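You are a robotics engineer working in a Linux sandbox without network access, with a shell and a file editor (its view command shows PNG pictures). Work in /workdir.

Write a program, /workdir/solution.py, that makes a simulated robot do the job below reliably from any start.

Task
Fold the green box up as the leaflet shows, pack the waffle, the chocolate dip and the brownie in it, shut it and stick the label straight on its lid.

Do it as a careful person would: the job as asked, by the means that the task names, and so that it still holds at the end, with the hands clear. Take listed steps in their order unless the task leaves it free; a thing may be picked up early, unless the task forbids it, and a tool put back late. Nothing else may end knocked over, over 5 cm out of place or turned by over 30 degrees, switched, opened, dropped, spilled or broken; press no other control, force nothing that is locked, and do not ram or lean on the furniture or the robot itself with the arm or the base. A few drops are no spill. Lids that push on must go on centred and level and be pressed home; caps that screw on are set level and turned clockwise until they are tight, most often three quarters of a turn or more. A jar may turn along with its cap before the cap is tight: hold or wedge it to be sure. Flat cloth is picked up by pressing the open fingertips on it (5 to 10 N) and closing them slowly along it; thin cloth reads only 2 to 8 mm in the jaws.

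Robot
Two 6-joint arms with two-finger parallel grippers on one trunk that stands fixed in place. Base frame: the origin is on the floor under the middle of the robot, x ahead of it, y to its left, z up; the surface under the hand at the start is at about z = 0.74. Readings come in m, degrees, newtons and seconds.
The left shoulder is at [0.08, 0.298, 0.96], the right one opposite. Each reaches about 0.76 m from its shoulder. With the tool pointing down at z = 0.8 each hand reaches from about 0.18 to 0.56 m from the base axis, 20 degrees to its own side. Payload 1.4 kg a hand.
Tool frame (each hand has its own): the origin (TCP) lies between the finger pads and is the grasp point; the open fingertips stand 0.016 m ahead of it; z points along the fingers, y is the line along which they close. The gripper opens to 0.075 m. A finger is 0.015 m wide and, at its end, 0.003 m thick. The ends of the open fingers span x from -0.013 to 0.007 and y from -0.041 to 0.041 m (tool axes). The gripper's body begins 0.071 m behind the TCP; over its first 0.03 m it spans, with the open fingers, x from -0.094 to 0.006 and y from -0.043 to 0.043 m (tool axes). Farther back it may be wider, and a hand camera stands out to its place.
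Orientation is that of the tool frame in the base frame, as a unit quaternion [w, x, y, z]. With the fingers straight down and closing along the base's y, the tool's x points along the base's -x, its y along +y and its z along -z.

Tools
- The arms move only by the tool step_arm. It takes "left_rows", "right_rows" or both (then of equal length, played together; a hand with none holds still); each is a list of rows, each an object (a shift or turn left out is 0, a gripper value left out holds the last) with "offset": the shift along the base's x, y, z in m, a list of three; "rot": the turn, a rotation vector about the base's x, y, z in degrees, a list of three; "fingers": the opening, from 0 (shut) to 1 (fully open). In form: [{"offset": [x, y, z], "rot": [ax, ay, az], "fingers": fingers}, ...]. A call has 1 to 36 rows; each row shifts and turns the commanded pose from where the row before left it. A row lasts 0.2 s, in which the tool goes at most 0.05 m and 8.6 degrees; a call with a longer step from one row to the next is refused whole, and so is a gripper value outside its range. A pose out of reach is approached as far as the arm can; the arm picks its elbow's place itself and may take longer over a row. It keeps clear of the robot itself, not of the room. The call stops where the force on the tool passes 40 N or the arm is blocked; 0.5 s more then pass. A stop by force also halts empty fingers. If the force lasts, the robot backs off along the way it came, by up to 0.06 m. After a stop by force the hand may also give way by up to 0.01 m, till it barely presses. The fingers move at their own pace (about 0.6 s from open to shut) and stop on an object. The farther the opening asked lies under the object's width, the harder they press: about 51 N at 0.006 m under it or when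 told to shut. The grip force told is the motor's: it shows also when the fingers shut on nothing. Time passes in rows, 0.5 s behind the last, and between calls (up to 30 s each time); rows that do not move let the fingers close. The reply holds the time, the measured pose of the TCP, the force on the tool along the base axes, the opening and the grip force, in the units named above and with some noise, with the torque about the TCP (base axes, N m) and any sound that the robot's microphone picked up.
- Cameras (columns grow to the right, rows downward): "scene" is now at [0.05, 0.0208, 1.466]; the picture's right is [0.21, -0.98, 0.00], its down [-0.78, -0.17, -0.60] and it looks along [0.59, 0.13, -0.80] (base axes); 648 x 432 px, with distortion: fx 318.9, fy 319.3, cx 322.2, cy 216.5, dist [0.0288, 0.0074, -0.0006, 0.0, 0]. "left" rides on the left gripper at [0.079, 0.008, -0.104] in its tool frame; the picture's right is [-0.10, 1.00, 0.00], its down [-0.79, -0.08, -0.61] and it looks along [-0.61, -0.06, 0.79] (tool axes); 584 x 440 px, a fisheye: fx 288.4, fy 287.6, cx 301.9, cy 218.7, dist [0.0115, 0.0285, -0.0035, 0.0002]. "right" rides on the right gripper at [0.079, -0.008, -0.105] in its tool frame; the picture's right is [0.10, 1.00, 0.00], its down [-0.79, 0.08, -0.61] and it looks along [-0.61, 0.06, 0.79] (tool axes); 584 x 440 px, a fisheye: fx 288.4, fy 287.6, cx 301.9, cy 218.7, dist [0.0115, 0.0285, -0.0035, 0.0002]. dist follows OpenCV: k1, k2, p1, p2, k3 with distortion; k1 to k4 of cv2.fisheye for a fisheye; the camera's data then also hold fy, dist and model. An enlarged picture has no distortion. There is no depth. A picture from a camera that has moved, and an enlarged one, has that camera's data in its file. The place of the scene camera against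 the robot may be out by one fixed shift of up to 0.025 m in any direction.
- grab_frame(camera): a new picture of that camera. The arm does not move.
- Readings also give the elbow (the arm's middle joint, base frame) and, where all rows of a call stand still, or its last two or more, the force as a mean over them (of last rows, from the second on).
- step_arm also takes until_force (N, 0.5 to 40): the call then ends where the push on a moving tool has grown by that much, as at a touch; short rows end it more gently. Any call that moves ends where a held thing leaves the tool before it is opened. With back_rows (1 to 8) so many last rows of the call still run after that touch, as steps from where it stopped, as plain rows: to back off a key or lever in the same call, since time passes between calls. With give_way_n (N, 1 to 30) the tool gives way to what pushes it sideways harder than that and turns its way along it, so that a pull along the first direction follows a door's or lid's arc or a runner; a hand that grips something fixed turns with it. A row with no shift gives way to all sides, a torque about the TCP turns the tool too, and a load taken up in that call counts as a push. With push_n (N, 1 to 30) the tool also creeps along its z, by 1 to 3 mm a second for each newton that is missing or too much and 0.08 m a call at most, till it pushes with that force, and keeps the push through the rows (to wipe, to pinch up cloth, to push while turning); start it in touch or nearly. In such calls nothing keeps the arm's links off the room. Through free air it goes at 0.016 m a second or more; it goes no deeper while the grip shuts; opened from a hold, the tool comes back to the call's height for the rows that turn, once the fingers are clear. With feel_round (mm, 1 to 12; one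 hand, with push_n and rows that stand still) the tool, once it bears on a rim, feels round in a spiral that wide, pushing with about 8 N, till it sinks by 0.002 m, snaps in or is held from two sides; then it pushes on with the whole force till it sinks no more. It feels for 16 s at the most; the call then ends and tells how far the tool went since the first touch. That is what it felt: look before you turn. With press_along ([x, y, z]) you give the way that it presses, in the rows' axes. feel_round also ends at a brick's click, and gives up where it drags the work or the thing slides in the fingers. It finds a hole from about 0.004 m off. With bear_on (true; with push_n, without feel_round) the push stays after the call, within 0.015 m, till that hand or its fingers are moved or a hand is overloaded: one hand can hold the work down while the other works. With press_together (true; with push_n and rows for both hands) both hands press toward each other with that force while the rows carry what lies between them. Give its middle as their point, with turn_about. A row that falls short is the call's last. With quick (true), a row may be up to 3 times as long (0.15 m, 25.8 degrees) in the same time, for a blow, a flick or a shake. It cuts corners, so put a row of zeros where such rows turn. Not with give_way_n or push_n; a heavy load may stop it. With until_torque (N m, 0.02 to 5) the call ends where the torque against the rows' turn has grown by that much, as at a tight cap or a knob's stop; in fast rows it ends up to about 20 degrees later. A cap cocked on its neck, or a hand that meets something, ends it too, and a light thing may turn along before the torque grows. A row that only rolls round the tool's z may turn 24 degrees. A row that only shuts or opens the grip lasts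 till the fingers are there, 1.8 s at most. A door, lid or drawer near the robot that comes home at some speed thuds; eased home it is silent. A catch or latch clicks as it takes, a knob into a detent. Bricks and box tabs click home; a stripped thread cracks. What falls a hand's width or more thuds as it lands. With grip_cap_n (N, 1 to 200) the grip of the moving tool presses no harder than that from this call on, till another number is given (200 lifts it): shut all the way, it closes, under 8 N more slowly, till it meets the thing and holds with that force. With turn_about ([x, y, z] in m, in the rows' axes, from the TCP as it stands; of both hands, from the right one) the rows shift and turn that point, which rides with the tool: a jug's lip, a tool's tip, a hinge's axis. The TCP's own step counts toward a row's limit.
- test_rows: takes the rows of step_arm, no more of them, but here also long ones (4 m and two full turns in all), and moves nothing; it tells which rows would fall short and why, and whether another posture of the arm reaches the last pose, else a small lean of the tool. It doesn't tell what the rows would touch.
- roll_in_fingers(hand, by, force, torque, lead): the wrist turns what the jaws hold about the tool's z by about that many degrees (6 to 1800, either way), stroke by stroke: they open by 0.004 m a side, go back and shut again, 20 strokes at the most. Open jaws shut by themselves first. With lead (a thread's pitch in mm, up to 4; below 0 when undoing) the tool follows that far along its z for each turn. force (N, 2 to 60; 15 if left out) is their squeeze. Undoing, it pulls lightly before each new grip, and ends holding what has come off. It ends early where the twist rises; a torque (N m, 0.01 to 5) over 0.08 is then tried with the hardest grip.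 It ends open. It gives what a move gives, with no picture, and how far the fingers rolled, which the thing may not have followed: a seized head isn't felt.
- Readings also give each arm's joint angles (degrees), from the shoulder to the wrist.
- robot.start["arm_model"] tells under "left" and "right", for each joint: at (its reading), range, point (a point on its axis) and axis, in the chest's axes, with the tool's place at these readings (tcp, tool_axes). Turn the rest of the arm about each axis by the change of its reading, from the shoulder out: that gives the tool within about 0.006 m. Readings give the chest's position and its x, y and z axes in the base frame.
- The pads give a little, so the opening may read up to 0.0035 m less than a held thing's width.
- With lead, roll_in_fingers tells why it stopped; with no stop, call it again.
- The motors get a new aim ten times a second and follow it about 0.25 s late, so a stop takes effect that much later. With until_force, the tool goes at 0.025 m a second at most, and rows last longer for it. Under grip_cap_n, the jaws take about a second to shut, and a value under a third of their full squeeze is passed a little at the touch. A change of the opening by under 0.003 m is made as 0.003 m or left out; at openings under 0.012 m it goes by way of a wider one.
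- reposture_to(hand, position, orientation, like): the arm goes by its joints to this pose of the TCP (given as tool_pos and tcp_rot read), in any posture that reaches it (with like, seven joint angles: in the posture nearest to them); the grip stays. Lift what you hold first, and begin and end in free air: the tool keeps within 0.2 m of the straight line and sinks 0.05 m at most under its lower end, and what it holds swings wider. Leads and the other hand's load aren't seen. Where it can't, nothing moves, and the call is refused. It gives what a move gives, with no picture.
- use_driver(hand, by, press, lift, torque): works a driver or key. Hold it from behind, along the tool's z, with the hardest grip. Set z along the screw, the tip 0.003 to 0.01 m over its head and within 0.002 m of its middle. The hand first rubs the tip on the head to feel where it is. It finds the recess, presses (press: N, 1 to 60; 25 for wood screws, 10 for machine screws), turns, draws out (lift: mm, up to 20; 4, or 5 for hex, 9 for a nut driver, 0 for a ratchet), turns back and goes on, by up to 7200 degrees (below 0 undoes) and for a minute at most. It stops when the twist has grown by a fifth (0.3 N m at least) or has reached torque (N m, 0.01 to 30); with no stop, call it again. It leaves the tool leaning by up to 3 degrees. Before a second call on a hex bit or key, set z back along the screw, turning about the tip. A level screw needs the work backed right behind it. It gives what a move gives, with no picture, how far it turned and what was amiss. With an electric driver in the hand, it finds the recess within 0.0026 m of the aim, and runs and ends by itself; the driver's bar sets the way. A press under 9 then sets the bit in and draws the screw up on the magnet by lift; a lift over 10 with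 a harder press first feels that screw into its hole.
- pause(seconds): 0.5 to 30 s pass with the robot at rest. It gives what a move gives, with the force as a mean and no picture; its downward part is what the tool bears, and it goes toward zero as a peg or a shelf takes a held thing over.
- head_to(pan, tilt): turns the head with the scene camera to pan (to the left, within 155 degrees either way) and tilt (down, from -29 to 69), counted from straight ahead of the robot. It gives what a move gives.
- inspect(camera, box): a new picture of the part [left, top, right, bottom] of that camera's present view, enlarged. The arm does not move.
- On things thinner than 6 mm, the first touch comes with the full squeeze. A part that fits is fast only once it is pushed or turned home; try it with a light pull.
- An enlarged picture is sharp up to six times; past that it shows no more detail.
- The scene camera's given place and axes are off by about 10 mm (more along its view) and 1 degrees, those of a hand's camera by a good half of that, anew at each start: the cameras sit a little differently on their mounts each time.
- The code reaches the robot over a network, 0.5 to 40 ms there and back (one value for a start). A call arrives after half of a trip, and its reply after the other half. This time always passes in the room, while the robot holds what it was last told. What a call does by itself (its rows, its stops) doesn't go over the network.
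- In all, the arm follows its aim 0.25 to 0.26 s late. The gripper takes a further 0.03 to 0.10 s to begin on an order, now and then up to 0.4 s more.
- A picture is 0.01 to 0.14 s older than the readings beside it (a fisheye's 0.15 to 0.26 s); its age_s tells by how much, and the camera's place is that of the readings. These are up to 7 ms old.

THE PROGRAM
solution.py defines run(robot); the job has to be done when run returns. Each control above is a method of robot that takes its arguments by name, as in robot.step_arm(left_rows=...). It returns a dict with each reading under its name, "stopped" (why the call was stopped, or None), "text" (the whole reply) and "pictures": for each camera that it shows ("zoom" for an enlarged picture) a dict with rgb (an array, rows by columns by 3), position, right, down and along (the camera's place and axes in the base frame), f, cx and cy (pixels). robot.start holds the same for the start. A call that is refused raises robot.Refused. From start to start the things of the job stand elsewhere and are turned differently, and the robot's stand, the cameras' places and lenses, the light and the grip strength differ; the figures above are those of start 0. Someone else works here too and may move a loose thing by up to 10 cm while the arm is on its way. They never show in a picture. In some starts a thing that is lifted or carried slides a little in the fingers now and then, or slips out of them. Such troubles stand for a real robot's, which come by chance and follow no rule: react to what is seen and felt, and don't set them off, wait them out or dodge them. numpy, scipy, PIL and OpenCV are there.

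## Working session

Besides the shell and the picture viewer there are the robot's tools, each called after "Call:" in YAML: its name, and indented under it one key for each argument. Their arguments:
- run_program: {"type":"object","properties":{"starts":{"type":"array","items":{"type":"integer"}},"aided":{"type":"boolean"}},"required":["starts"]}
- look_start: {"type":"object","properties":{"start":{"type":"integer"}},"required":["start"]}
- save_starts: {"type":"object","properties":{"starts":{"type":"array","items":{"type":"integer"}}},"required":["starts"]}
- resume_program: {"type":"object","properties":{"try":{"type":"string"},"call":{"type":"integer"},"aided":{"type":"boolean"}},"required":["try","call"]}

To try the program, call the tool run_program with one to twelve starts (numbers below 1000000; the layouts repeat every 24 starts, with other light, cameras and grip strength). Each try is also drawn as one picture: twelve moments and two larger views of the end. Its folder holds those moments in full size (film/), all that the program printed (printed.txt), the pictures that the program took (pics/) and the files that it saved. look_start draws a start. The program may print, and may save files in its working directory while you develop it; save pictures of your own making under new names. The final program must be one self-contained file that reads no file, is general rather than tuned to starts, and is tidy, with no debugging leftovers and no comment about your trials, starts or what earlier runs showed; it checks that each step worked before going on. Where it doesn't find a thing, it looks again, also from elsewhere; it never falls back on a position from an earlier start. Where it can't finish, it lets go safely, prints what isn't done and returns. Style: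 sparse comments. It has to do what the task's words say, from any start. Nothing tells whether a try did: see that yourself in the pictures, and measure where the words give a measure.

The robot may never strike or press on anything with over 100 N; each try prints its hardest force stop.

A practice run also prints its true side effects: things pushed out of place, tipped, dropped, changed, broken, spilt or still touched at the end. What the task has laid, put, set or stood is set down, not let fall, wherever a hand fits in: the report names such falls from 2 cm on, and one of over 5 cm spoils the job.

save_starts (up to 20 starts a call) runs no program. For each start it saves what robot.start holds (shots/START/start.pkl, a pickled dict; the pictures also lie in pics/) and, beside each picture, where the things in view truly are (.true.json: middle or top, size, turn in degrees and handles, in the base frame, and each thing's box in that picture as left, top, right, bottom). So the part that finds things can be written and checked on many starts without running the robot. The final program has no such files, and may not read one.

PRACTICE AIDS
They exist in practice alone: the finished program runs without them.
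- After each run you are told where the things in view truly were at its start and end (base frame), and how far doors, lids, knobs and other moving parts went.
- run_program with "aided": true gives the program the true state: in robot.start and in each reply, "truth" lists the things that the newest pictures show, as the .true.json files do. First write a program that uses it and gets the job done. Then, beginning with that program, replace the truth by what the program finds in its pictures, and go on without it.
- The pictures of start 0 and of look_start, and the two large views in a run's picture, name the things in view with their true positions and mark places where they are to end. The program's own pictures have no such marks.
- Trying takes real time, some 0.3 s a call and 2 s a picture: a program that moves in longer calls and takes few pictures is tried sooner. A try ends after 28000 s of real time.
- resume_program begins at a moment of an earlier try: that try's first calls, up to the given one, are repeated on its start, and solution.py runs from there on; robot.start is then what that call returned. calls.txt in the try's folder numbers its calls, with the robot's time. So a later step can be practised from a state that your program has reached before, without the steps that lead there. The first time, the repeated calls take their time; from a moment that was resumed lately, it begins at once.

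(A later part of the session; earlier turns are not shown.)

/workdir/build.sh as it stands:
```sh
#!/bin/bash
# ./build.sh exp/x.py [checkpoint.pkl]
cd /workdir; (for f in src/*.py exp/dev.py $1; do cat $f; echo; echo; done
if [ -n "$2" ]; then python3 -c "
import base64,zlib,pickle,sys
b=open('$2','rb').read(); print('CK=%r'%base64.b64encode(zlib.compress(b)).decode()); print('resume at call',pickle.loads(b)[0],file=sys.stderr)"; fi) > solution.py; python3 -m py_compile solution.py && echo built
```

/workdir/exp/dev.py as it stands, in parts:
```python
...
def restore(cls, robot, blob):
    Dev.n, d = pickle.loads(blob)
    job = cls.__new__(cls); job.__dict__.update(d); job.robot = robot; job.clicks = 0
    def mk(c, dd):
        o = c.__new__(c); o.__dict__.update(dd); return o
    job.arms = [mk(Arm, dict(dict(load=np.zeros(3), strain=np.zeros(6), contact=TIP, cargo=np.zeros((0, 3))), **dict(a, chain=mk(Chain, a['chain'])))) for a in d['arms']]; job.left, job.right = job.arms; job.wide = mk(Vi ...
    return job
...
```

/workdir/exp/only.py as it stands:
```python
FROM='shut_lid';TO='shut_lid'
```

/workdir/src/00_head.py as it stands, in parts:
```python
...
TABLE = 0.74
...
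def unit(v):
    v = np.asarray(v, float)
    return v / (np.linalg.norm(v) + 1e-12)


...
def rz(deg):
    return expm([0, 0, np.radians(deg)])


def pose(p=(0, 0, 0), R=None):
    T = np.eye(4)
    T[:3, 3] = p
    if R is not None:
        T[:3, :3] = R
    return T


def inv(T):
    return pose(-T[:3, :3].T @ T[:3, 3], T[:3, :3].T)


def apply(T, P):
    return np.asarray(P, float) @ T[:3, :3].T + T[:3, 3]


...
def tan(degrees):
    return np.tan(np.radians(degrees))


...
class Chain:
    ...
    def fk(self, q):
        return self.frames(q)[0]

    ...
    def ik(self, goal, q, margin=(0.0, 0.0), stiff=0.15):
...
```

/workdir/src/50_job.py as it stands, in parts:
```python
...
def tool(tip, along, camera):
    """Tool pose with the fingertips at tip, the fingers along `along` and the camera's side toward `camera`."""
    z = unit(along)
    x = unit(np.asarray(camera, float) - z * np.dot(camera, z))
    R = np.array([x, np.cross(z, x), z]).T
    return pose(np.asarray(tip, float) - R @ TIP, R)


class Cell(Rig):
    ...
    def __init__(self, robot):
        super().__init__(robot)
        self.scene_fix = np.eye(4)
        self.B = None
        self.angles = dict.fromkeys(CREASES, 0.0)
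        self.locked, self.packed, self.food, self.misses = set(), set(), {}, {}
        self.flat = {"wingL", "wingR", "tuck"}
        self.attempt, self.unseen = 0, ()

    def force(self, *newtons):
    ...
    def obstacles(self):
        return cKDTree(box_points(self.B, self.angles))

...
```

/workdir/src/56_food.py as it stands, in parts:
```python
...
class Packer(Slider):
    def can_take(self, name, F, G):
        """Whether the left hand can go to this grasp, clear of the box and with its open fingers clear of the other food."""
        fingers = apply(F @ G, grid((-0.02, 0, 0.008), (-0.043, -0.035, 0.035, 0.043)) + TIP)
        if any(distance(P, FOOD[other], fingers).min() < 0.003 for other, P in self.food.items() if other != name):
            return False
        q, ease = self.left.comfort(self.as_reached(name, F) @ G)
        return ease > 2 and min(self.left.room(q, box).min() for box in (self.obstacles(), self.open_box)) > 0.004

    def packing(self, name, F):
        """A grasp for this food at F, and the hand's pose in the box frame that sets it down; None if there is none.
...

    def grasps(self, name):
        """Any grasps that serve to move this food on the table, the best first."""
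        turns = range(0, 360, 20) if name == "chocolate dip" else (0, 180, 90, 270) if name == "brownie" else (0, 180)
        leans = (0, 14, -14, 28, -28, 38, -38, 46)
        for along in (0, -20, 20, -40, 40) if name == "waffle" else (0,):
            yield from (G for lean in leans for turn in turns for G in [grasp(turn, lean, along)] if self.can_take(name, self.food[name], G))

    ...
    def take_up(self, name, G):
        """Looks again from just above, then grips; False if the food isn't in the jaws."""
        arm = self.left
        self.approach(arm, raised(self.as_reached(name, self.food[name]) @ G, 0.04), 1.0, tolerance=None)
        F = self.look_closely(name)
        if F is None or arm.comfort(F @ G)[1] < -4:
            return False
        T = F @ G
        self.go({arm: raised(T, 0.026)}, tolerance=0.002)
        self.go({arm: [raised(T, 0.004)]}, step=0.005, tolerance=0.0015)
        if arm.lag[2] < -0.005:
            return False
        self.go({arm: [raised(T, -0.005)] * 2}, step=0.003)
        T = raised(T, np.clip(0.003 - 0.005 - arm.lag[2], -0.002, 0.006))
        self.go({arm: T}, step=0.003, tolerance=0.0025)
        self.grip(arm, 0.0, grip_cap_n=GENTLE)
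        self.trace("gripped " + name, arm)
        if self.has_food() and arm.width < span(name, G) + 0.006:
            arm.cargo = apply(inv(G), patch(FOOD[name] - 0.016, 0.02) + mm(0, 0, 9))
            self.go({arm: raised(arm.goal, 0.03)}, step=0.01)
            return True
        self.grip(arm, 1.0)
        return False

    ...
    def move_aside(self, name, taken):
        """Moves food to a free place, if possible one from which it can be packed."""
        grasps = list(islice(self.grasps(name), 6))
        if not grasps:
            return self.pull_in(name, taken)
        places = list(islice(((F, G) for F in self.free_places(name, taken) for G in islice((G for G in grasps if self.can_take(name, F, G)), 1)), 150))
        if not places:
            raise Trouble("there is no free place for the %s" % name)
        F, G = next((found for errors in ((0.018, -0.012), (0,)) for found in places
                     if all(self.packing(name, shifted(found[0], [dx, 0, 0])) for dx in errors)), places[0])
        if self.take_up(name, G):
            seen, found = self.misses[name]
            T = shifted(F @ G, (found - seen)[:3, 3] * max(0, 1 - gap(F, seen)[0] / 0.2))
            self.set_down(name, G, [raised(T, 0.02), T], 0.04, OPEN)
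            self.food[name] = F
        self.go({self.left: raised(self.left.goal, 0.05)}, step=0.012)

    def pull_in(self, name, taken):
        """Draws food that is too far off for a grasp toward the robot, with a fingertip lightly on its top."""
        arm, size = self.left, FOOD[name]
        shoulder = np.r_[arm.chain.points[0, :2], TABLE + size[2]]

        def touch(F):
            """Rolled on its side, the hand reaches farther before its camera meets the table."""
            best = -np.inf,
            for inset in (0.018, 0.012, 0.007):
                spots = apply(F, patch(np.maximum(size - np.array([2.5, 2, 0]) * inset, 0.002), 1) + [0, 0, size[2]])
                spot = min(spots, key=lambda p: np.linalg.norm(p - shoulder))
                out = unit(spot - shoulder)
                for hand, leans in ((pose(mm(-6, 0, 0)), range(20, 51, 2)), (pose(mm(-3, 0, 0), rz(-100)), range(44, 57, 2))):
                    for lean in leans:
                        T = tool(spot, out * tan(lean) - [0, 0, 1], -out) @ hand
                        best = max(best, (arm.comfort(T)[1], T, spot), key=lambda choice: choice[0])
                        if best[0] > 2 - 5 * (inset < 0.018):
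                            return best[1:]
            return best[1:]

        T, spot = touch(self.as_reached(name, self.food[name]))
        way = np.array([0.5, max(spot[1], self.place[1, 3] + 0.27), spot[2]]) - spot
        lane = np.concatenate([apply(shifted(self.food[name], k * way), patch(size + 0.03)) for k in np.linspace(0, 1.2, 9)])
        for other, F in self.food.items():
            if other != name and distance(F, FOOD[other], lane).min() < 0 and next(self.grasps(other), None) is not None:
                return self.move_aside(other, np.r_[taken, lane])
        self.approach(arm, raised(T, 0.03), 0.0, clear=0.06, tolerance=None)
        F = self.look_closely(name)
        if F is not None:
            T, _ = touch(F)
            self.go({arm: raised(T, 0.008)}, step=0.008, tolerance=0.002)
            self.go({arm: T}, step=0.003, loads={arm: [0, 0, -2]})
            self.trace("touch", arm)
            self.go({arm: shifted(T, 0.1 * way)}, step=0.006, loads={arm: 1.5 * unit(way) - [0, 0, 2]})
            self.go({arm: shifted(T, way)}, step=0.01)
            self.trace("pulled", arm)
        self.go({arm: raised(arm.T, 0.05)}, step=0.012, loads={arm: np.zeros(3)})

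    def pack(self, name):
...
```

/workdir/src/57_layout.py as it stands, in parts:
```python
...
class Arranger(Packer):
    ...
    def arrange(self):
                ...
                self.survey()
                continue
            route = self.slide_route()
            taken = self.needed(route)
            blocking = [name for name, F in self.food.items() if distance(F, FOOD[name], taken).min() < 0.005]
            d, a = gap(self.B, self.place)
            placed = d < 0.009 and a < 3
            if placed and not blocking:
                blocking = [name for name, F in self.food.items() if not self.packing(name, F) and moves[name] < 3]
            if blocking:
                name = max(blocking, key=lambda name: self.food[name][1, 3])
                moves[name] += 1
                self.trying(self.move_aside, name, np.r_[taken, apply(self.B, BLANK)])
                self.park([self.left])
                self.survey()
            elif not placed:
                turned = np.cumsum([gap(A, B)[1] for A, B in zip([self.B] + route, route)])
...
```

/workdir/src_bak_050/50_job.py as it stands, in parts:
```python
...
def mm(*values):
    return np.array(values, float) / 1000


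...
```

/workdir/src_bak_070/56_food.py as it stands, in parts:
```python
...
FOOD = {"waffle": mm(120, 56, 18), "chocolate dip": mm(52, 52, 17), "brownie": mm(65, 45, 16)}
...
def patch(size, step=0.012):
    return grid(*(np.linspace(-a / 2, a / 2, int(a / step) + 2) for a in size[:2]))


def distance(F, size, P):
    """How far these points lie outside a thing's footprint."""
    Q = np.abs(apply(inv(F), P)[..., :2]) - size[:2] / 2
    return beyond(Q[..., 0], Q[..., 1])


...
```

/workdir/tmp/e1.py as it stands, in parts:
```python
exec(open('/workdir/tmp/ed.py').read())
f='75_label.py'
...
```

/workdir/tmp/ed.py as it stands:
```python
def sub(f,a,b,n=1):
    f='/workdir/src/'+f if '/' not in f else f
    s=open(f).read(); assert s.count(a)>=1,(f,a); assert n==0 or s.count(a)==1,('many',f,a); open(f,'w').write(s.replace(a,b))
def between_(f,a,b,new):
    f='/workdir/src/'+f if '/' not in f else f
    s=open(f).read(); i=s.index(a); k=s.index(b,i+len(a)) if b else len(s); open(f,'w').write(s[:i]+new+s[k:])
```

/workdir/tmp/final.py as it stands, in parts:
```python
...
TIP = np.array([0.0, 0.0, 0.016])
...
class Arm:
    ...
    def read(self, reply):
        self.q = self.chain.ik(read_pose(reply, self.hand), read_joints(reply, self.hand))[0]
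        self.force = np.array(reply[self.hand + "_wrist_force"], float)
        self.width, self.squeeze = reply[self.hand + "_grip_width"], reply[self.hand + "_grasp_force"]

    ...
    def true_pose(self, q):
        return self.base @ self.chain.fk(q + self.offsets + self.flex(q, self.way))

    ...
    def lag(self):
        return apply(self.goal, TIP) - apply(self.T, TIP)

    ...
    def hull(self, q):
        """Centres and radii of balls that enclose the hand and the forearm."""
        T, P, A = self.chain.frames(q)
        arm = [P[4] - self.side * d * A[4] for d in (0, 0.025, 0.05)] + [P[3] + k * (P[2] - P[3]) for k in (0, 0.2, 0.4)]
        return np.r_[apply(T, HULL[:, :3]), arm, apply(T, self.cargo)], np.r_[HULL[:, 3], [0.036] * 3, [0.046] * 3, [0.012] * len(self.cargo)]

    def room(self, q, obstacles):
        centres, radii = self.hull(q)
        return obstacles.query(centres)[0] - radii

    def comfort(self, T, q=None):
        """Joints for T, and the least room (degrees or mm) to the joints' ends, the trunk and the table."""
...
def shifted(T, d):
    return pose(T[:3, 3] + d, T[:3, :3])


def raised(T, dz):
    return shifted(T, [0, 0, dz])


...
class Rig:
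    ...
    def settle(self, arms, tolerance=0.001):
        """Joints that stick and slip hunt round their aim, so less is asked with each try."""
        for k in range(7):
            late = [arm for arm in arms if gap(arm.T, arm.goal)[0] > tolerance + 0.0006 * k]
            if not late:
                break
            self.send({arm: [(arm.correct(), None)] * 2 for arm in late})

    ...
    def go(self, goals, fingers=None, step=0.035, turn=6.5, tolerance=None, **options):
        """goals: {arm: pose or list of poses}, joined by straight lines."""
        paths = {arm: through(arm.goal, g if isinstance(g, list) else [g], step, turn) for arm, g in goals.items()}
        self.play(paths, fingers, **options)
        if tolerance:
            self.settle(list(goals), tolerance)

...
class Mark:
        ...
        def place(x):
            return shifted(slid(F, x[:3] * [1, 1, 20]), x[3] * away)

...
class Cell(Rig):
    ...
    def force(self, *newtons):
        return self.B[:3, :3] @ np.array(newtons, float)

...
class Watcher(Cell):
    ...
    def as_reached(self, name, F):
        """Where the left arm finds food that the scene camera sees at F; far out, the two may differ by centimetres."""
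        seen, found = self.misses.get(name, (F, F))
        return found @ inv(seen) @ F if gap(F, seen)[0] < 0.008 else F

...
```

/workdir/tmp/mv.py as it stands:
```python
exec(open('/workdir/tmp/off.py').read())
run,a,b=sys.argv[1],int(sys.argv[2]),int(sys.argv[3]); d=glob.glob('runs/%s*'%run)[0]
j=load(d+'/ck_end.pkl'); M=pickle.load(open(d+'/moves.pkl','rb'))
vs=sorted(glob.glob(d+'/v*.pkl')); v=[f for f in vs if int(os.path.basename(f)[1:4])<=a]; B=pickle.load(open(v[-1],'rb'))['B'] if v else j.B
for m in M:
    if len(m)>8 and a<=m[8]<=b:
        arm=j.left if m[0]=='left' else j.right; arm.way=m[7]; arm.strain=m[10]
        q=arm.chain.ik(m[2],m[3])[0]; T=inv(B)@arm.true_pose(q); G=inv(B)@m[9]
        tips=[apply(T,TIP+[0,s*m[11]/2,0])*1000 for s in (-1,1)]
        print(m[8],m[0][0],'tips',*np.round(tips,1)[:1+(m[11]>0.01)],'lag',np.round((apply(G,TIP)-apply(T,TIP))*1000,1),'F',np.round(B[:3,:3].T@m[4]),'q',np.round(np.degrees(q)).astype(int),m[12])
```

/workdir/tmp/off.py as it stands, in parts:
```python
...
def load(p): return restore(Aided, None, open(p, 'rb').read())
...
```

```bash
cd /workdir && python3 - <<'E'
exec(open('/workdir/tmp/ed.py').read())
between_('56_food.py','''    def pull_in(self, name, taken):''','''        lane = np.concatenate''','''    def pull_in(self, name, taken):
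        """Draws food that is too far off for a grasp toward the robot, with a fingertip lightly on its top.

        Rolled on its side, the hand reaches farther before its camera meets the table."""
        arm, size, F = self.left, FOOD[name], self.as_reached(name, self.food[name])
        shoulder = np.r_[arm.chain.points[0, :2], TABLE + size[2]]
        rolled = distance(F, size, shoulder) > 0.65
        hand = pose(mm(-3, 0, 0), rz(-100)) if rolled else pose(mm(-6, 0, 0))

        def touch(F):
            choices = []
            for inset in (0.018, 0.012, 0.007):
                spots = apply(F, patch(np.maximum(size - np.array([2.5, 2, 0]) * inset, 0.002), 0.04) + [0, 0, size[2]])
                spot = min(spots, key=lambda p: np.linalg.norm(p - shoulder))
                out = unit(spot - shoulder)
                for lean in range(20, 57 if rolled else 53, 2):
                    T = tool(spot, out * tan(lean) - [0, 0, 1], -out) @ hand
                    ease = arm.comfort(T)[1]
                    choices.append(((min(ease, -5), inset, min(ease, 2)), T))
            return max(choices, key=lambda choice: choice[0])[1]

        T = touch(F)
        spot = apply(T, TIP)
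        way = np.array([0.5, max(spot[1], self.place[1, 3] + 0.27), spot[2]]) - spot
''')
sub('56_food.py','''            T, _ = touch(F)
''','''            T = touch(F)
''')
sub('56_food.py','''        self.go({arm: raised(arm.T, 0.05)}, step=0.012, loads={arm: np.zeros(3)})
''','''        self.go({arm: shifted(arm.goal, [-0.015, 0, 0.05])}, step=0.012, loads={arm: np.zeros(3)})
''')
sub('56_food.py','''for box in (self.obstacles(), self.open_box)) > 0.004''','''for box in (self.obstacles(), self.open_box)) > self.berth''')
sub('56_food.py','''        self.go({arm: raised(T, 0.026)}, tolerance=0.002)
        self.go({arm: [raised(T, 0.004)]}, step=0.005, tolerance=0.0015)
        if arm.lag[2] < -0.005:
            return False
''','''        for height, step, tolerance in ((0.026, 0.012, 0.002), (0.004, 0.005, 0.0015)):
            self.go({arm: raised(T, height)}, step=step)
            if np.linalg.norm(arm.lag) < 0.02:
                self.settle([arm], tolerance)
            if np.linalg.norm(arm.lag) > 0.01:
                self.berth = min(self.berth + 0.008, 0.03)
                return False
        if arm.lag[2] < -0.005:
            return False
''')
sub('50_job.py','''        self.attempt, self.unseen = 0, ()
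''','''        self.attempt, self.unseen, self.berth = 0, (), 0.012
''')
E
grep -n "def distance" -A6 src/*.py; grep -n "def patch" -A6 src/*.py
cat > tmp/lagstat.py <<'E'
exec(open('/workdir/tmp/off.py').read())
import re
out=[]
for d in sorted(glob.glob('runs/094_start*')):
    log=open(d+'/log.txt').read()
    if not os.path.exists(d+'/ck_arrange.pkl'): continue
    j=load(d+'/ck_arrange.pkl'); M={m[8]:m for m in pickle.load(open(d+'/moves.pkl','rb')) if m[0]=='left'}
    for a,b in re.findall(r'\[(\d+)\] close [wcb].*\n\[(\d+)\] gripped',log):
        L=[]
        for n in range(int(a)+1,int(b)):
            m=M[n]; arm=j.left; arm.way=m[7]; arm.strain=m[10]; T=arm.true_pose(arm.chain.ik(m[2],m[3])[0]); L.append(round(1000*np.linalg.norm(apply(T,TIP)-apply(m[9],TIP))))
        out.append((max(L),d[-3:],a,L))
for o in sorted(out)[::-1][:12]: print(o)
print(len(out))
E
OMP_NUM_THREADS=1 python3 tmp/lagstat.py
```

```text
src/36_things.py:16:def distance(F, size, P):
src/36_things.py-17-    """How far these points lie outside a thing's footprint."""
src/36_things.py-18-    Q = np.abs(apply(inv(F), P)[..., :2]) - size[:2] / 2
src/36_things.py-19-    return beyond(Q[..., 0], Q[..., 1])
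src/36_things.py-20-
src/36_things.py-21-
src/36_things.py-22-def oblong(x0, x1, y0, y1):
src/36_things.py:12:def patch(size, step=0.012):
src/36_things.py-13-    return grid(*(np.linspace(-a / 2, a / 2, int(a / step) + 2) for a in size[:2]))
src/36_things.py-14-
src/36_things.py-15-
src/36_things.py-16-def distance(F, size, P):
src/36_things.py-17-    """How far these points lie outside a thing's footprint."""
src/36_things.py-18-    Q = np.abs(apply(inv(F), P)[..., :2]) - size[:2] / 2
(37, '187', '491', [6, 10, 5, 16, 17, 15, 4, 22, 21, 2, 7, 37, 6, 6, 2, 4])
(23, '189', '444', [23, 10, 11, 10, 5, 5, 5, 1, 4, 3, 6, 7, 5, 3, 3])
(23, '181', '185', [13, 23, 19, 19, 19, 18, 18, 18, 10, 10, 9, 9, 9, 9, 9, 9, 2, 4, 4, 4, 4, 2, 2])
(19, '186', '636', [19, 15, 15, 10, 5, 1, 2, 2, 3, 3, 1, 2, 1])
(16, '190', '480', [5, 8, 8, 6, 6, 6, 6, 6, 14, 3, 3, 14, 16, 4, 4, 2, 2])
(12, '185', '486', [12, 4, 3, 6, 2, 6, 2, 2])
(11, '190', '48', [9, 6, 7, 3, 10, 4, 4, 6, 2, 2, 5, 4, 4, 11, 2, 1])
(11, '187', '78', [5, 8, 7, 11, 2, 3, 5, 6, 6, 6, 2, 4, 3, 4, 3, 3])
(11, '186', '213', [7, 4, 1, 11, 6, 2, 2, 4, 4, 2, 2])
(10, '186', '677', [9, 4, 3, 3, 9, 5, 9, 10, 7, 7, 10, 5, 5, 4, 4, 4, 5, 5, 5])
(10, '181', '616', [4, 7, 10, 3, 3, 6, 3, 2, 2])
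(10, '180', '482', [10, 3, 4, 2, 3, 1, 4, 3, 3])
52
```

```bash
cd /workdir && for a in "187 490 508" "189 443 452" "181 184 209" "186 635 642"; do echo == $a; OMP_NUM_THREADS=1 python3 tmp/mv.py 094_start$a; done; awk -F'[][]' '$2>=178 && $2<=216' runs/094_start181/log.txt | cut -c1-210;  awk -F'[][]' '$2>=484 && $2<=510' runs/094_start187/log.txt | cut -c1-210
```

```text
== 187 490 508
490 l tips [-361.3  279.3   45.6] [-340.4  207.3   45.7] lag [-1.8  0.5 -5.1] F [-1. -1.  0.] q [-17  70  34  82 102 114]  oF2
492 l tips [-361.5  295.5   29.5] [-341.7  223.1   28.5] lag [-4.6 -3.3 -2.5] F [-0. -3.  1.] q [-18  80  18  87 102 112]  oF1
493 l tips [-369.3  297.1   34.7] [-349.1  224.9   33.4] lag [ 3.  -5.1 -7.6] F [ 1.  1. -0.] q [-19  80  17  88 103 112]  oF2
494 l tips [-369.   295.3   29. ] [-349.   223.    28.1] lag [ 2.7 -3.2 -2.1] F [-1.  0. -1.] q [-18  79  19  86 102 112]  oF1
495 l tips [-366.3  301.5   41. ] [-346.3  229.3   38.3] lag [  0.   -9.4 -13.2] F [-1. -2. -1.] q [-18  79  18  87 102 112]  oF1
496 l tips [-363.   301.    42.5] [-343.4  228.6   39.8] lag [ -3.1  -8.8 -14.7] F [-0.  1. -0.] q [-18  79  17  87 102 112]  oF1
497 l tips [-362.7  300.6   39.4] [-343.2  228.2   36.9] lag [ -3.3  -8.4 -11.7] F [ 0. -0. -0.] q [-18  80  15  88 102 112]  oF1
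498 l tips [-364.3  295.8   26.2] [-344.7  223.4   25.5] lag [-1.8 -3.6  0.6] F [-0.  2. -2.] q [-18  80  19  86 102 112]  oF2
499 l tips [-363.4  299.4   26.1] [-344.   227.    24.3] lag [ -2.6  -7.3 -20.7] F [ 0. -1. -1.] q [-18  80  19  85 102 112]  oF2
500 l tips [-364.2  301.6   24.4] [-344.7  229.2   22.2] lag [ -1.9  -9.5 -18.8] F [ 0. -1.  1.] q [-18  80  19  85 102 112]  oF1
501 l tips [-364.9  294.     4.7] [-345.3  221.6    4.7] lag [-1.3 -1.9 -0.2] F [-0.  5. -2.] q [-18  80  24  82 102 112]  oF2
502 l tips [-364.9  296.5    1.3] [-345.2  224.1    0.3] lag [-1.3 -4.5 -5.3] F [0. 1. 1.] q [-18  79  26  80 102 112]  oF2
503 l tips [-363.3  309.6   38.5] [-343.7  237.3   33.8] lag [ -2.9 -17.6 -32.3] F [ 0. -0.  0.] q [-18  81  14  87 102 112]  oF1
504 l tips [-364.7  294.7    9.6] [-345.   222.4    9.4] lag [-1.5 -2.7 -5.7] F [ 0.  3. -2.] q [-18  80  23  83 102 112]  oF2
505 l tips [-365.1  294.8    9.7] [-345.3  222.5    9.2] lag [-1.1 -2.8 -5.6] F [ 1.  3. -1.] q [-18  79  24  82 102 112]  oF2
506 l tips [-366.1  293.8    3.3] [-346.3  221.4    3.4] lag [-0.1 -1.8  0.5] F [-1. -4.  0.] q [-18  81  22  83 102 112]  oF1
507 l tips [-362.9  283.6    4.2] [-350.   236.7    3.8] lag [ 0.1 -4.3 -0.2] F [1. 2. 3.] q [-18  81  22  82 102 112]  oF1
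508 l tips [-362.9  283.6    4.2] [-350.   236.7    3.8] lag [ 0.1 -4.3 -0.2] F [0. 2. 2.] q [-18  81  22  82 102 112]  oF1
== 189 443 452
443 l tips [-196.3  276.5   38.6] [-266.5  302.7   39.9] lag [4.8 1.7 6.1] F [-0.  1.  1.] q [-6 66 46 38 87 -2]  oF1
445 l tips [-202.5  257.4   11.2] [-272.4  284.2   12. ] lag [ 6.2 10.9 19.8] F [ 2.  8. -1.] q [-6 65 54 33 86 -2]  oF1
446 l tips [-194.5  274.    39.3] [-264.3  301.2   39.9] lag [-1.9 -5.9 -8.2] F [ 2.  4. -2.] q [-6 62 55 31 86 -2]  oF1
447 l tips [-194.9  274.4   40.3] [-264.6  301.8   41.2] lag [-1.6 -6.4 -9.3] F [-2. -7.  1.] q [-6 62 55 31 86 -3]  oF1
448 l tips [-195.6  273.2   39.3] [-265.4  300.4   40.4] lag [-0.8 -5.1 -8.4] F [-1. -1.  2.] q [-6 62 54 31 86 -3]  oF1
449 l tips [-198.6  265.5   27. ] [-268.5  292.6   28.1] lag [2.3 2.7 3.9] F [-0. -1.  2.] q [-6 63 55 32 86 -3]  oF1
450 l tips [-198.2  264.6   27.2] [-268.   291.8   28.1] lag [1.8 3.5 3.8] F [-0.  1. -0.] q [-6 63 55 32 86 -3]  oF1
451 l tips [-197.8  264.8   27.7] [-267.5  292.2   28.5] lag [1.3 3.2 3.3] F [-2. -3. -0.] q [-6 63 55 32 86 -3]  oF1
452 l tips [-196.5  268.     9.7] [-266.2  295.5   10.2] lag [-0.3 -0.1 -0.5] F [-1. -1.  2.] q [-6 65 55 29 86 -3]  oF1
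== 181 184 209
184 l tips [-253.6  306.1   32.1] [-328.4  310.6   31.7] lag [ 1.   6.6 14.5] F [-0. -2.  2.] q [-7 75 36 23 81 -5]  oF2
186 l tips [-259.3  312.    20. ] [-334.   318.7   19.9] lag [-0.5  3.2 12.5] F [ 0. -7.  1.] q [-8 79 31 24 79 -7]  oF3
187 l tips [-258.3  306.4   11.7] [-332.9  314.2   10.5] lag [-1.5  8.2 21.4] F [-0.  7. -1.] q [-8 80 31 25 78 -7]  oF4
188 l tips [-259.8  307.2   15.5] [-334.5  314.6   15.1] lag [ 0.1  7.6 17.1] F [-1.  6.  0.] q [-8 78 34 23 79 -7]  oF2
189 l tips [-260.   307.2   15.7] [-334.7  314.6   15.3] lag [ 0.3  7.6 16.9] F [-1.  7. -2.] q [-8 78 34 23 79 -7]  oF3
190 l tips [-259.7  307.2   15.6] [-334.3  314.6   15.4] lag [-0.1  7.6 16.9] F [-1.  4. -2.] q [-8 78 34 23 79 -7]  oF3
191 l tips [-259.7  307.3   15.7] [-334.3  314.7   15.5] lag [-0.1  7.5 16.8] F [-1.  5. -1.] q [-8 78 34 23 79 -7]  oF3
192 l tips [-259.9  307.2   15.8] [-334.5  314.6   15.6] lag [ 0.1  7.6 16.7] F [-1.  3. -1.] q [-8 78 34 23 79 -7]  oF3
193 l tips [-260.   307.7   15.9] [-334.6  315.3   15.8] lag [ 0.2  7.  16.6] F [-0.  2. -1.] q [-8 78 34 22 79 -7]  oF3
194 l tips [-260.6  310.4    1.2] [-335.2  317.5    1. ] lag [0.8 4.6 9.4] F [0. 1. 1.] q [-8 81 32 21 79 -7]  oF2
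195 l tips [-260.4  311.5    0.9] [-335.1  318.6    0.6] lag [0.6 3.4 9.7] F [-1.  1.  1.] q [-8 81 33 20 79 -7]  oF3
196 l tips [-260.4  311.7    1.8] [-335.1  318.9    1.5] lag [0.6 3.2 8.8] F [-1.  7. -0.] q [-8 81 33 21 79 -7]  oF3
197 l tips [-260.4  311.7    1.8] [-335.1  318.9    1.5] lag [0.6 3.2 8.8] F [-1.  7. -1.] q [-8 81 33 21 79 -7]  oF3
198 l tips [-260.4  311.7    1.8] [-335.1  318.9    1.5] lag [0.6 3.2 8.8] F [-1.  6.  0.] q [-8 81 33 21 79 -7]  oF2
199 l tips [-260.4  311.7    1.8] [-335.1  318.9    1.5] lag [0.6 3.2 8.8] F [-1.  6.  0.] q [-8 81 33 21 79 -7]  oF3
200 l tips [-260.4  311.7    1.8] [-335.1  318.9    1.5] lag [0.6 3.2 8.8] F [-1.  7. -1.] q [-8 81 33 21 79 -7]  oF2
201 l tips [-260.4  311.7    1.8] [-335.1  318.9    1.5] lag [0.6 3.2 8.8] F [-1.  6. -2.] q [-8 81 33 21 79 -7]  oF3
202 l tips [-261.9  315.8    0.6] [-336.6  322.7    0.6] lag [ 2.1 -0.7  0.8] F [ 1. -6.  3.] q [-8 82 31 20 79 -7]  oF2
203 l tips [-260.9  316.3    1.3] [-335.6  323.2    1.3] lag [ 1.1 -1.2  3.1] F [-1.  8.  1.] q [-8 81 32 20 79 -6]  oF2
204 l tips [-261.   315.5    1. ] [-335.6  322.3    1. ] lag [ 1.2 -0.4  3.4] F [-0.  0. -0.] q [-8 81 33 19 79 -6]  oF2
205 l tips [-261.6  315.6    1.1] [-336.3  322.6    1.2] lag [ 1.9 -0.6  3.3] F [ 0.  7. -1.] q [-8 81 33 19 79 -7]  oF1
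206 l tips [-260.9  316.     1.1] [-335.6  323.     1.1] lag [ 1.1 -1.   3.3] F [-1.  5. -1.] q [-8 81 32 19 79 -7]  oF3
207 l tips [-279.   316.4    2.9] [-318.7  319.9    3.2] lag [1.7 0.4 1.4] F [-1. -2. -0.] q [-8 80 34 19 80 -7]  oF2
208 l tips [-281.   316.8    3.2] [-316.2  319.9    3.5] lag [1.5 0.2 1.1] F [1. 1. 0.] q [-8 80 34 19 80 -6]  oF2
209 l tips [-281.   316.8    3.3] [-316.2  320.     3.4] lag [1.5 0.1 1.1] F [-0.  2.  0.] q [-8 80 34 19 80 -6]  oF2
== 186 635 642
635 l tips [-198.   227.5   32.8] [-231.7  294.6   31.4] lag [-0.3  7.  12.7] F [1. 4. 0.] q [ -6  71  35  50  69 -46]  oF2
637 l tips [-198.7  217.8   17.8] [-236.   282.9   15.3] lag [ 1.4 12.9 14.2] F [ 2.  6. -1.] q [ -5  68  44  44  71 -42]  oF1
638 l tips [-194.5  240.    41.6] [-233.5  304.2   43.9] lag [ -2.   -8.9 -12. ] F [ 1.  6. -1.] q [ -6  66  45  41  71 -41]  oF1
639 l tips [-194.7  238.8   43.2] [-233.4  303.1   44.9] lag [ -1.9  -7.7 -13.2] F [-1. -7. -0.] q [ -6  66  44  41  71 -41]  oF2
640 l tips [-195.7  234.8   39.1] [-233.8  299.6   40.3] lag [-1.2 -4.  -8.9] F [-0. -3.  1.] q [ -5  66  44  42  71 -42]  oF1
641 l tips [-198.5  227.1   27.7] [-236.4  292.    27. ] lag [1.5 3.6 3.5] F [-2. -7.  0.] q [ -5  68  43  44  71 -42]  oF1
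642 l tips [-197.4  231.3   31.3] [-235.2  296.2   31.4] lag [ 0.4 -0.6 -0.5] F [-1. -1. -1.] q [ -5  68  43  44  71 -42]  oF1
[179] look  [423, 65] -89   2160/17 
[180] survey w[513, 447],112 e6/-1 c[413, 389],-1 e3/0 b[730, 362],-2 e2/-1 l[441, -290],-92 e3/1 packed
[183] aim left [ 6.7 -1.1 19.1] 2.22
[185] close brownie 0.67 [ 3.  7. -7.] -1.7
[209] gripped brownie w[521, 448, 749],-69,t0 c[417, 389, 748],26,t0 b[735, 362, 748],-5,t0 l[440, -296, 815],-92,t0 l tip [-298.6  318.4    3.3] err [-1.5 -0.1 -1.1] F [-0.  2.  0.] g6.0 w35
[485] look  [474, 25] -66   988/58 
[485] CKPT turn_for_packing call 485
[485] == pack_food cpu 40
[486] top 0.00 w[558, 459, 749],130,t0 c[499, 378, 748],60,t0 b[396, 412, 748],42,t0 l[522, -446, 815],-98,t0
[487] look  [474, 25] -66   972/79 
[488] survey w[555, 446],130 e9/-1 c[498, 368],-2 e5/0 b[396, 402],42 e6/-0 l[516, -449],-99 e3/1 packed
[491] close waffle 0.75 [10.  8.  3.] -0.8
[508] gripped waffle w[562, 461, 749],131,t0 c[499, 378, 748],60,t0 b[396, 412, 748],42,t0 l[522, -446, 815],-98,t0 l tip [-356.5  260.1    4. ] err [-0.1  4.3  0.2] F [0. 2. 2.] g4.0 w49
[509] route left via 15 spare 4 least 15
```

```bash
cd /workdir && python3 - <<'E'
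exec(open('/workdir/tmp/ed.py').read())
between_('56_food.py','''        for height, step, tolerance in ((0.026''','''        self.go({arm: [raised(T, -0.005)] * 2}''','''        for height, step, tolerance in ((0.026, 0.012, 0.002), (0.004, 0.005, 0.0015)):
            self.go({arm: raised(T, height)}, step=step)
            if arm.lag[2] < -0.01 and arm.force[2] > 5 and arm.room(arm.q, self.obstacles()).min() < 0.03:
                self.berth = min(self.berth + 0.008, 0.03)
                return False
            self.settle([arm], tolerance)
        if arm.lag[2] < -0.005:
            return False
''')
E
cat > tmp/t1.py <<'E'
exec(open('/workdir/tmp/off.py').read())
d='runs/094_start181'
j=load(d+'/ck_turn_for_packing.pkl'); M={m[8]:m for m in pickle.load(open(d+'/moves.pkl','rb')) if m[0]=='left'}
a=j.left
for n in range(631,639):
    if n in M:
        m=M[n]; q=a.chain.ik(m[2],m[3])[0]; r=a.room(q,j.obstacles()); print(n,r.min()*1000,r.argmin(),apply(inv(j.B),a.hull(q)[0][r.argmin()])*1000, 'aim',a.room(m[6],j.obstacles()).min()*1000, 'true-fk',(a.true_pose(q)-a.chain.fk(q))[:3,3]*1000)
print(j.angles)
E
OMP_NUM_THREADS=1 python3 tmp/t1.py
```

```text
631 25.749168603081475 8 [-121.    96.4  211.7] aim 28.864142456958586 true-fk [-5.1  2.5 -2.6]
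632 12.567783027149233 8 [-121.5   97.   169.5] aim 14.210633969894776 true-fk [-6.   3.1 -2.6]
634 21.93392187236909 8 [-124.8  106.3  168.4] aim 17.52728431184491 true-fk [-6.4  3.1 -3. ]
635 26.933531860506413 8 [-125.1  111.5  166.7] aim 17.52728431184491 true-fk [-6.6  3.1 -3.3]
636 23.617808977969265 8 [-126.3  108.2  166.1] aim 17.52728431184491 true-fk [-6.6  3.1 -3.2]
637 18.148072040491737 8 [-124.4  102.7  166.4] aim 17.52728431184491 true-fk [-6.5  3.2 -3.1]
638 1.282304290101857 8 [-129.7   85.9  117.1] aim 17.52728431184491 true-fk [-6.5  3.8 -1.6]
{'front': 90.0, 'back': 90.0, 'lid': np.float64(-0.044936210061164744), 'tuck': 0.0, 'fearL': 90.0, 'bearL': 90.0, 'wingL': 0.0, 'outerL': 90.0, 'topL': 90.0, 'innerL': 90.0, 'fearR': 90.0, 'bearR': 90.0, 'wingR': 0.0, 'outerR': 90.0, 'topR': 90.0, 'innerR': 90.0, 'rocked': False}
```

```bash
cd /workdir && python3 - <<'E'
exec(open('/workdir/tmp/ed.py').read())
sub('56_food.py','def can_take(self, name, F, G):','def can_take(self, name, F, G, tight=False):')
sub('56_food.py','> self.berth\n','> self.berth - 0.018 * tight\n')
sub('56_food.py','def grasps(self, name):','def grasps(self, name, tight=False):')
sub('56_food.py','if self.can_take(name, self.food[name], G))','if self.can_take(name, self.food[name], G, tight))')
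sub('56_food.py','grasps = list(islice(self.grasps(name), 6))','grasps = list(islice(self.grasps(name), 6)) or list(islice(self.grasps(name, tight=True), 6))')
sub('56_food.py','self.berth = min(self.berth + 0.008, 0.03)','self.berth = min(self.berth + 0.008, 0.04)')
sub('56_food.py','arm.room(arm.q, self.obstacles()).min() < 0.03','arm.room(arm.q, self.obstacles()).min() < 0.045')
sub('50_job.py','0, (), 0.012','0, (), 0.022')
sub('57_layout.py','moves[name] < 3','moves[name] < 5')
E
cat > tmp/t2.py <<'E'
exec(open('/workdir/tmp/off.py').read())
d='runs/094_start181'
j=load(d+'/ck_turn_for_packing.pkl'); j.food={}; j.misses={}
ob=j.obstacles(); j.obstacles=lambda: ob
for name in FOOD:
    print(name)
    for x in np.arange(0.62,0.27,-0.04):
        row=''
        for b in (0.004,0.022):
            j.berth=b
            for y in np.arange(0.52,0.15,-0.04):
                row+=str(sum(j.packing(name,pose([x,y,TABLE],rz(a))) is not None for a in (range(0,180,30) if name[0]!='c' else (0,))))
            row+='   '
        print('%.2f'%x,row)
E
OMP_NUM_THREADS=1 python3 tmp/t2.py
```

```text
waffle
0.62 0002333320   0002333210   
0.58 2466666543   2466666532   
0.54 6666666531   6666665510   
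0.50 6666666510   6666665100   
0.46 6666666200   6666666000   
0.42 6666666410   6666666200   
0.38 6666666662   6666666610   
0.34 6666666666   6666666663   
0.30 6666666666   6666666666   
chocolate dip
0.62 0011111111   0011111110   
0.58 1111111111   1111111111   
0.54 1111111110   1111111100   
0.50 1111111100   1111111000   
0.46 1111111100   1111111000   
0.42 1111111100   1111111000   
0.38 1111111111   1111111110   
0.34 1111111111   1111111111   
0.30 1111111111   1111111111   
brownie
0.62 0002333321   0002333211   
0.58 3466666533   3466665432   
0.54 6666665540   6666654400   
0.50 6666665500   6666655000   
0.46 6666666000   6666666000   
0.42 6666666500   6666666000   
0.38 6666666652   6666666620   
0.34 6666666666   6666666663   
0.30 6666655555   6666655555   
```

```bash
cd /workdir && sed -i "s/job.robot = robot; job.clicks = 0/job.robot = robot; job.clicks = 0; job.__dict__.setdefault('berth', 0.022)/" exp/dev.py && echo "FROM='arrange';TO='arrange'" > exp/only.py && ./build.sh "exp/eye.py exp/only.py" runs/094_start183/ck_arrange.pkl; head -c 600 exp/aid.py; cat last.sh
```

```text
built
EDGE=[.22,.21,.29,.2,.29,.29,.2,.29,.27,.3,.21,.27,.32,.36,.25,.26,.25,.28,.27,.3,.27,.37,.26,.29]
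LAY=[(.43,.09),(.41,.06),(.40,-.06),(.32,0),(.47,-.07),(.42,.04),(.46,.21),(.42,.12),(.39,-.04),(.40,-.03),(.47,.07),(.45,-.02),(.42,-.10),(.55,.03),(.50,-.05),(.46,-.04),(.48,.03),(.48,-.02),(.40,.07),(.46,-.08),(.41,.04),(.44,-.03),(.46,-.01),(.54,-.01)]
STEPS='calibrate survey choose_place arrange fold_left fold_right lock_sides turn_for_packing pack_food fold_wings shut_lid stick_label'.split()
TALL=[[-200,-160,0],[200,-160,0],[-190,130,260],[190,130,260]]
def things_line():
    return ' '.jo#!/bin/bash
cd /workdir; d=$(ls -td runs/*/ | head -1); echo $d; cut -c1-${1:-260} $d/log.txt; rm -f tmp/sheet*.jpg; cp $d/sheet*.jpg tmp/ 2>/dev/null
resume at call 154
```

Call:
resume_program:
  try: "094_start183"
  call: 154
  aided: true

```text
start 183: the program ran to its end; ended at 387 s after 107 calls; force stops 0; side effects: none; picture: runs/095_start183/film.png
truly, at the start (base frame, m): green box middle [0.461, -0.039, 0.741], turned -118.0 degrees; waffle middle [0.745, 0.226, 0.749], turned 78.0 degrees; green box inside top [0.465, -0.041, 0.743], turned -118.0 degrees; chocolate dip middle [0.415, 0.287, 0.748], turned -85.0 degrees; brownie middle [0.294, 0.381, 0.748], turned 167.0 degrees; label middle [0.388, -0.398, 0.815], turned -96.0 degrees; label feeder middle [0.425, -0.402, 0.777], turned -96.0 degrees; green box left front ear middle [0.438, 0.118, 0.741], turned to -0.0 degrees (shut 90.0, open 0.0); green box left inner wall middle [0.56, 0.148, 0.741], turned to 0.0 degrees (shut 90.0, open 0.0); green box left wall top middle [0.543, 0.116, 0.741], turned to 0.0 degrees (shut 90.0, open 0.0); green box left outer wall middle [0.526, 0.083, 0.741], turned to 0.0 degrees (shut 90.0, open 0.0); green box front wall middle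 [0.377, 0.006, 0.741], turned to 0.0 degrees (shut 90.0, open 0.0); green box right inner wall middle [0.363, -0.226, 0.741], turned to 0.0 degrees (shut 90.0, open 0.0); green box right wall top middle [0.38, -0.193, 0.741], turned to 0.0 degrees (shut 90.0, open 0.0); green box left back ear middle [0.604, 0.03, 0.741], turned to 0.0 degrees (shut 90.0, open 0.0); green box right outer wall middle [0.397, -0.16, 0.741], turned to 0.0 degrees (shut 90.0, open 0.0)
truly, at the end (base frame, m): green box middle [0.422, 0.044, 0.742], turned -90.0 degrees; waffle middle [0.499, 0.386, 0.749], turned 18.0 degrees; green box inside top [0.426, 0.044, 0.743], turned -90.0 degrees; chocolate dip middle [0.379, 0.448, 0.748], turned -86.0 degrees; brownie middle [0.294, 0.381, 0.748], turned 167.0 degrees; label middle [0.388, -0.398, 0.815], turned -96.0 degrees; label feeder middle [0.425, -0.402, 0.777], turned -96.0 degrees; green box left inner wall middle [0.42, 0.256, 0.742], turned to 0.1 degrees (shut 90.0, open 0.0); green box left wall top middle [0.421, 0.219, 0.742], turned to -0.1 degrees (shut 90.0, open 0.0); green box left front ear middle [0.327, 0.171, 0.742], turned to 0.0 degrees (shut 90.0, open 0.0); green box left outer wall middle [0.421, 0.182, 0.742], turned to 0.0 degrees (shut 90.0, open 0.0); green box right inner wall middle [0.424, -0.167, 0.742], turned to 0.0 degrees (shut 90.0, open 0.0)
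truly, parts that move: green box left front ear turns from 90 (shut) to 0 (open) degrees: -0 at the start, -0 to -0 on the way, 0 at the end; green box left inner wall turns from 90 (shut) to 0 (open) degrees: 0 at the start, 0 to 0.3 on the way, 0.1 at the end; green box left wall top turns from 90 (shut) to 0 (open) degrees: 0 at the start, -0.2 to 0 on the way, -0.1 at the end; green box left outer wall turns from 90 (shut) to 0 (open) degrees: 0 at the start, 0 to 0 on the way, 0 at the end; green box front wall turns from 90 (shut) to 0 (open) degrees: 0 at the start, 0 to 0 on the way, 0 at the end; green box right inner wall turns from 90 (shut) to 0 (open) degrees: 0 at the start, 0 to 0 on the way, 0 at the end; green box right wall top turns from 90 (shut) to 0 (open) degrees: 0 at the start, 0 to 0.3 on the way, 0 at the end; green box left back ear turns from 90 (shut) to 0 (open) degrees: 0 at the start, 0 to 0 on the way, 0 at the end
```

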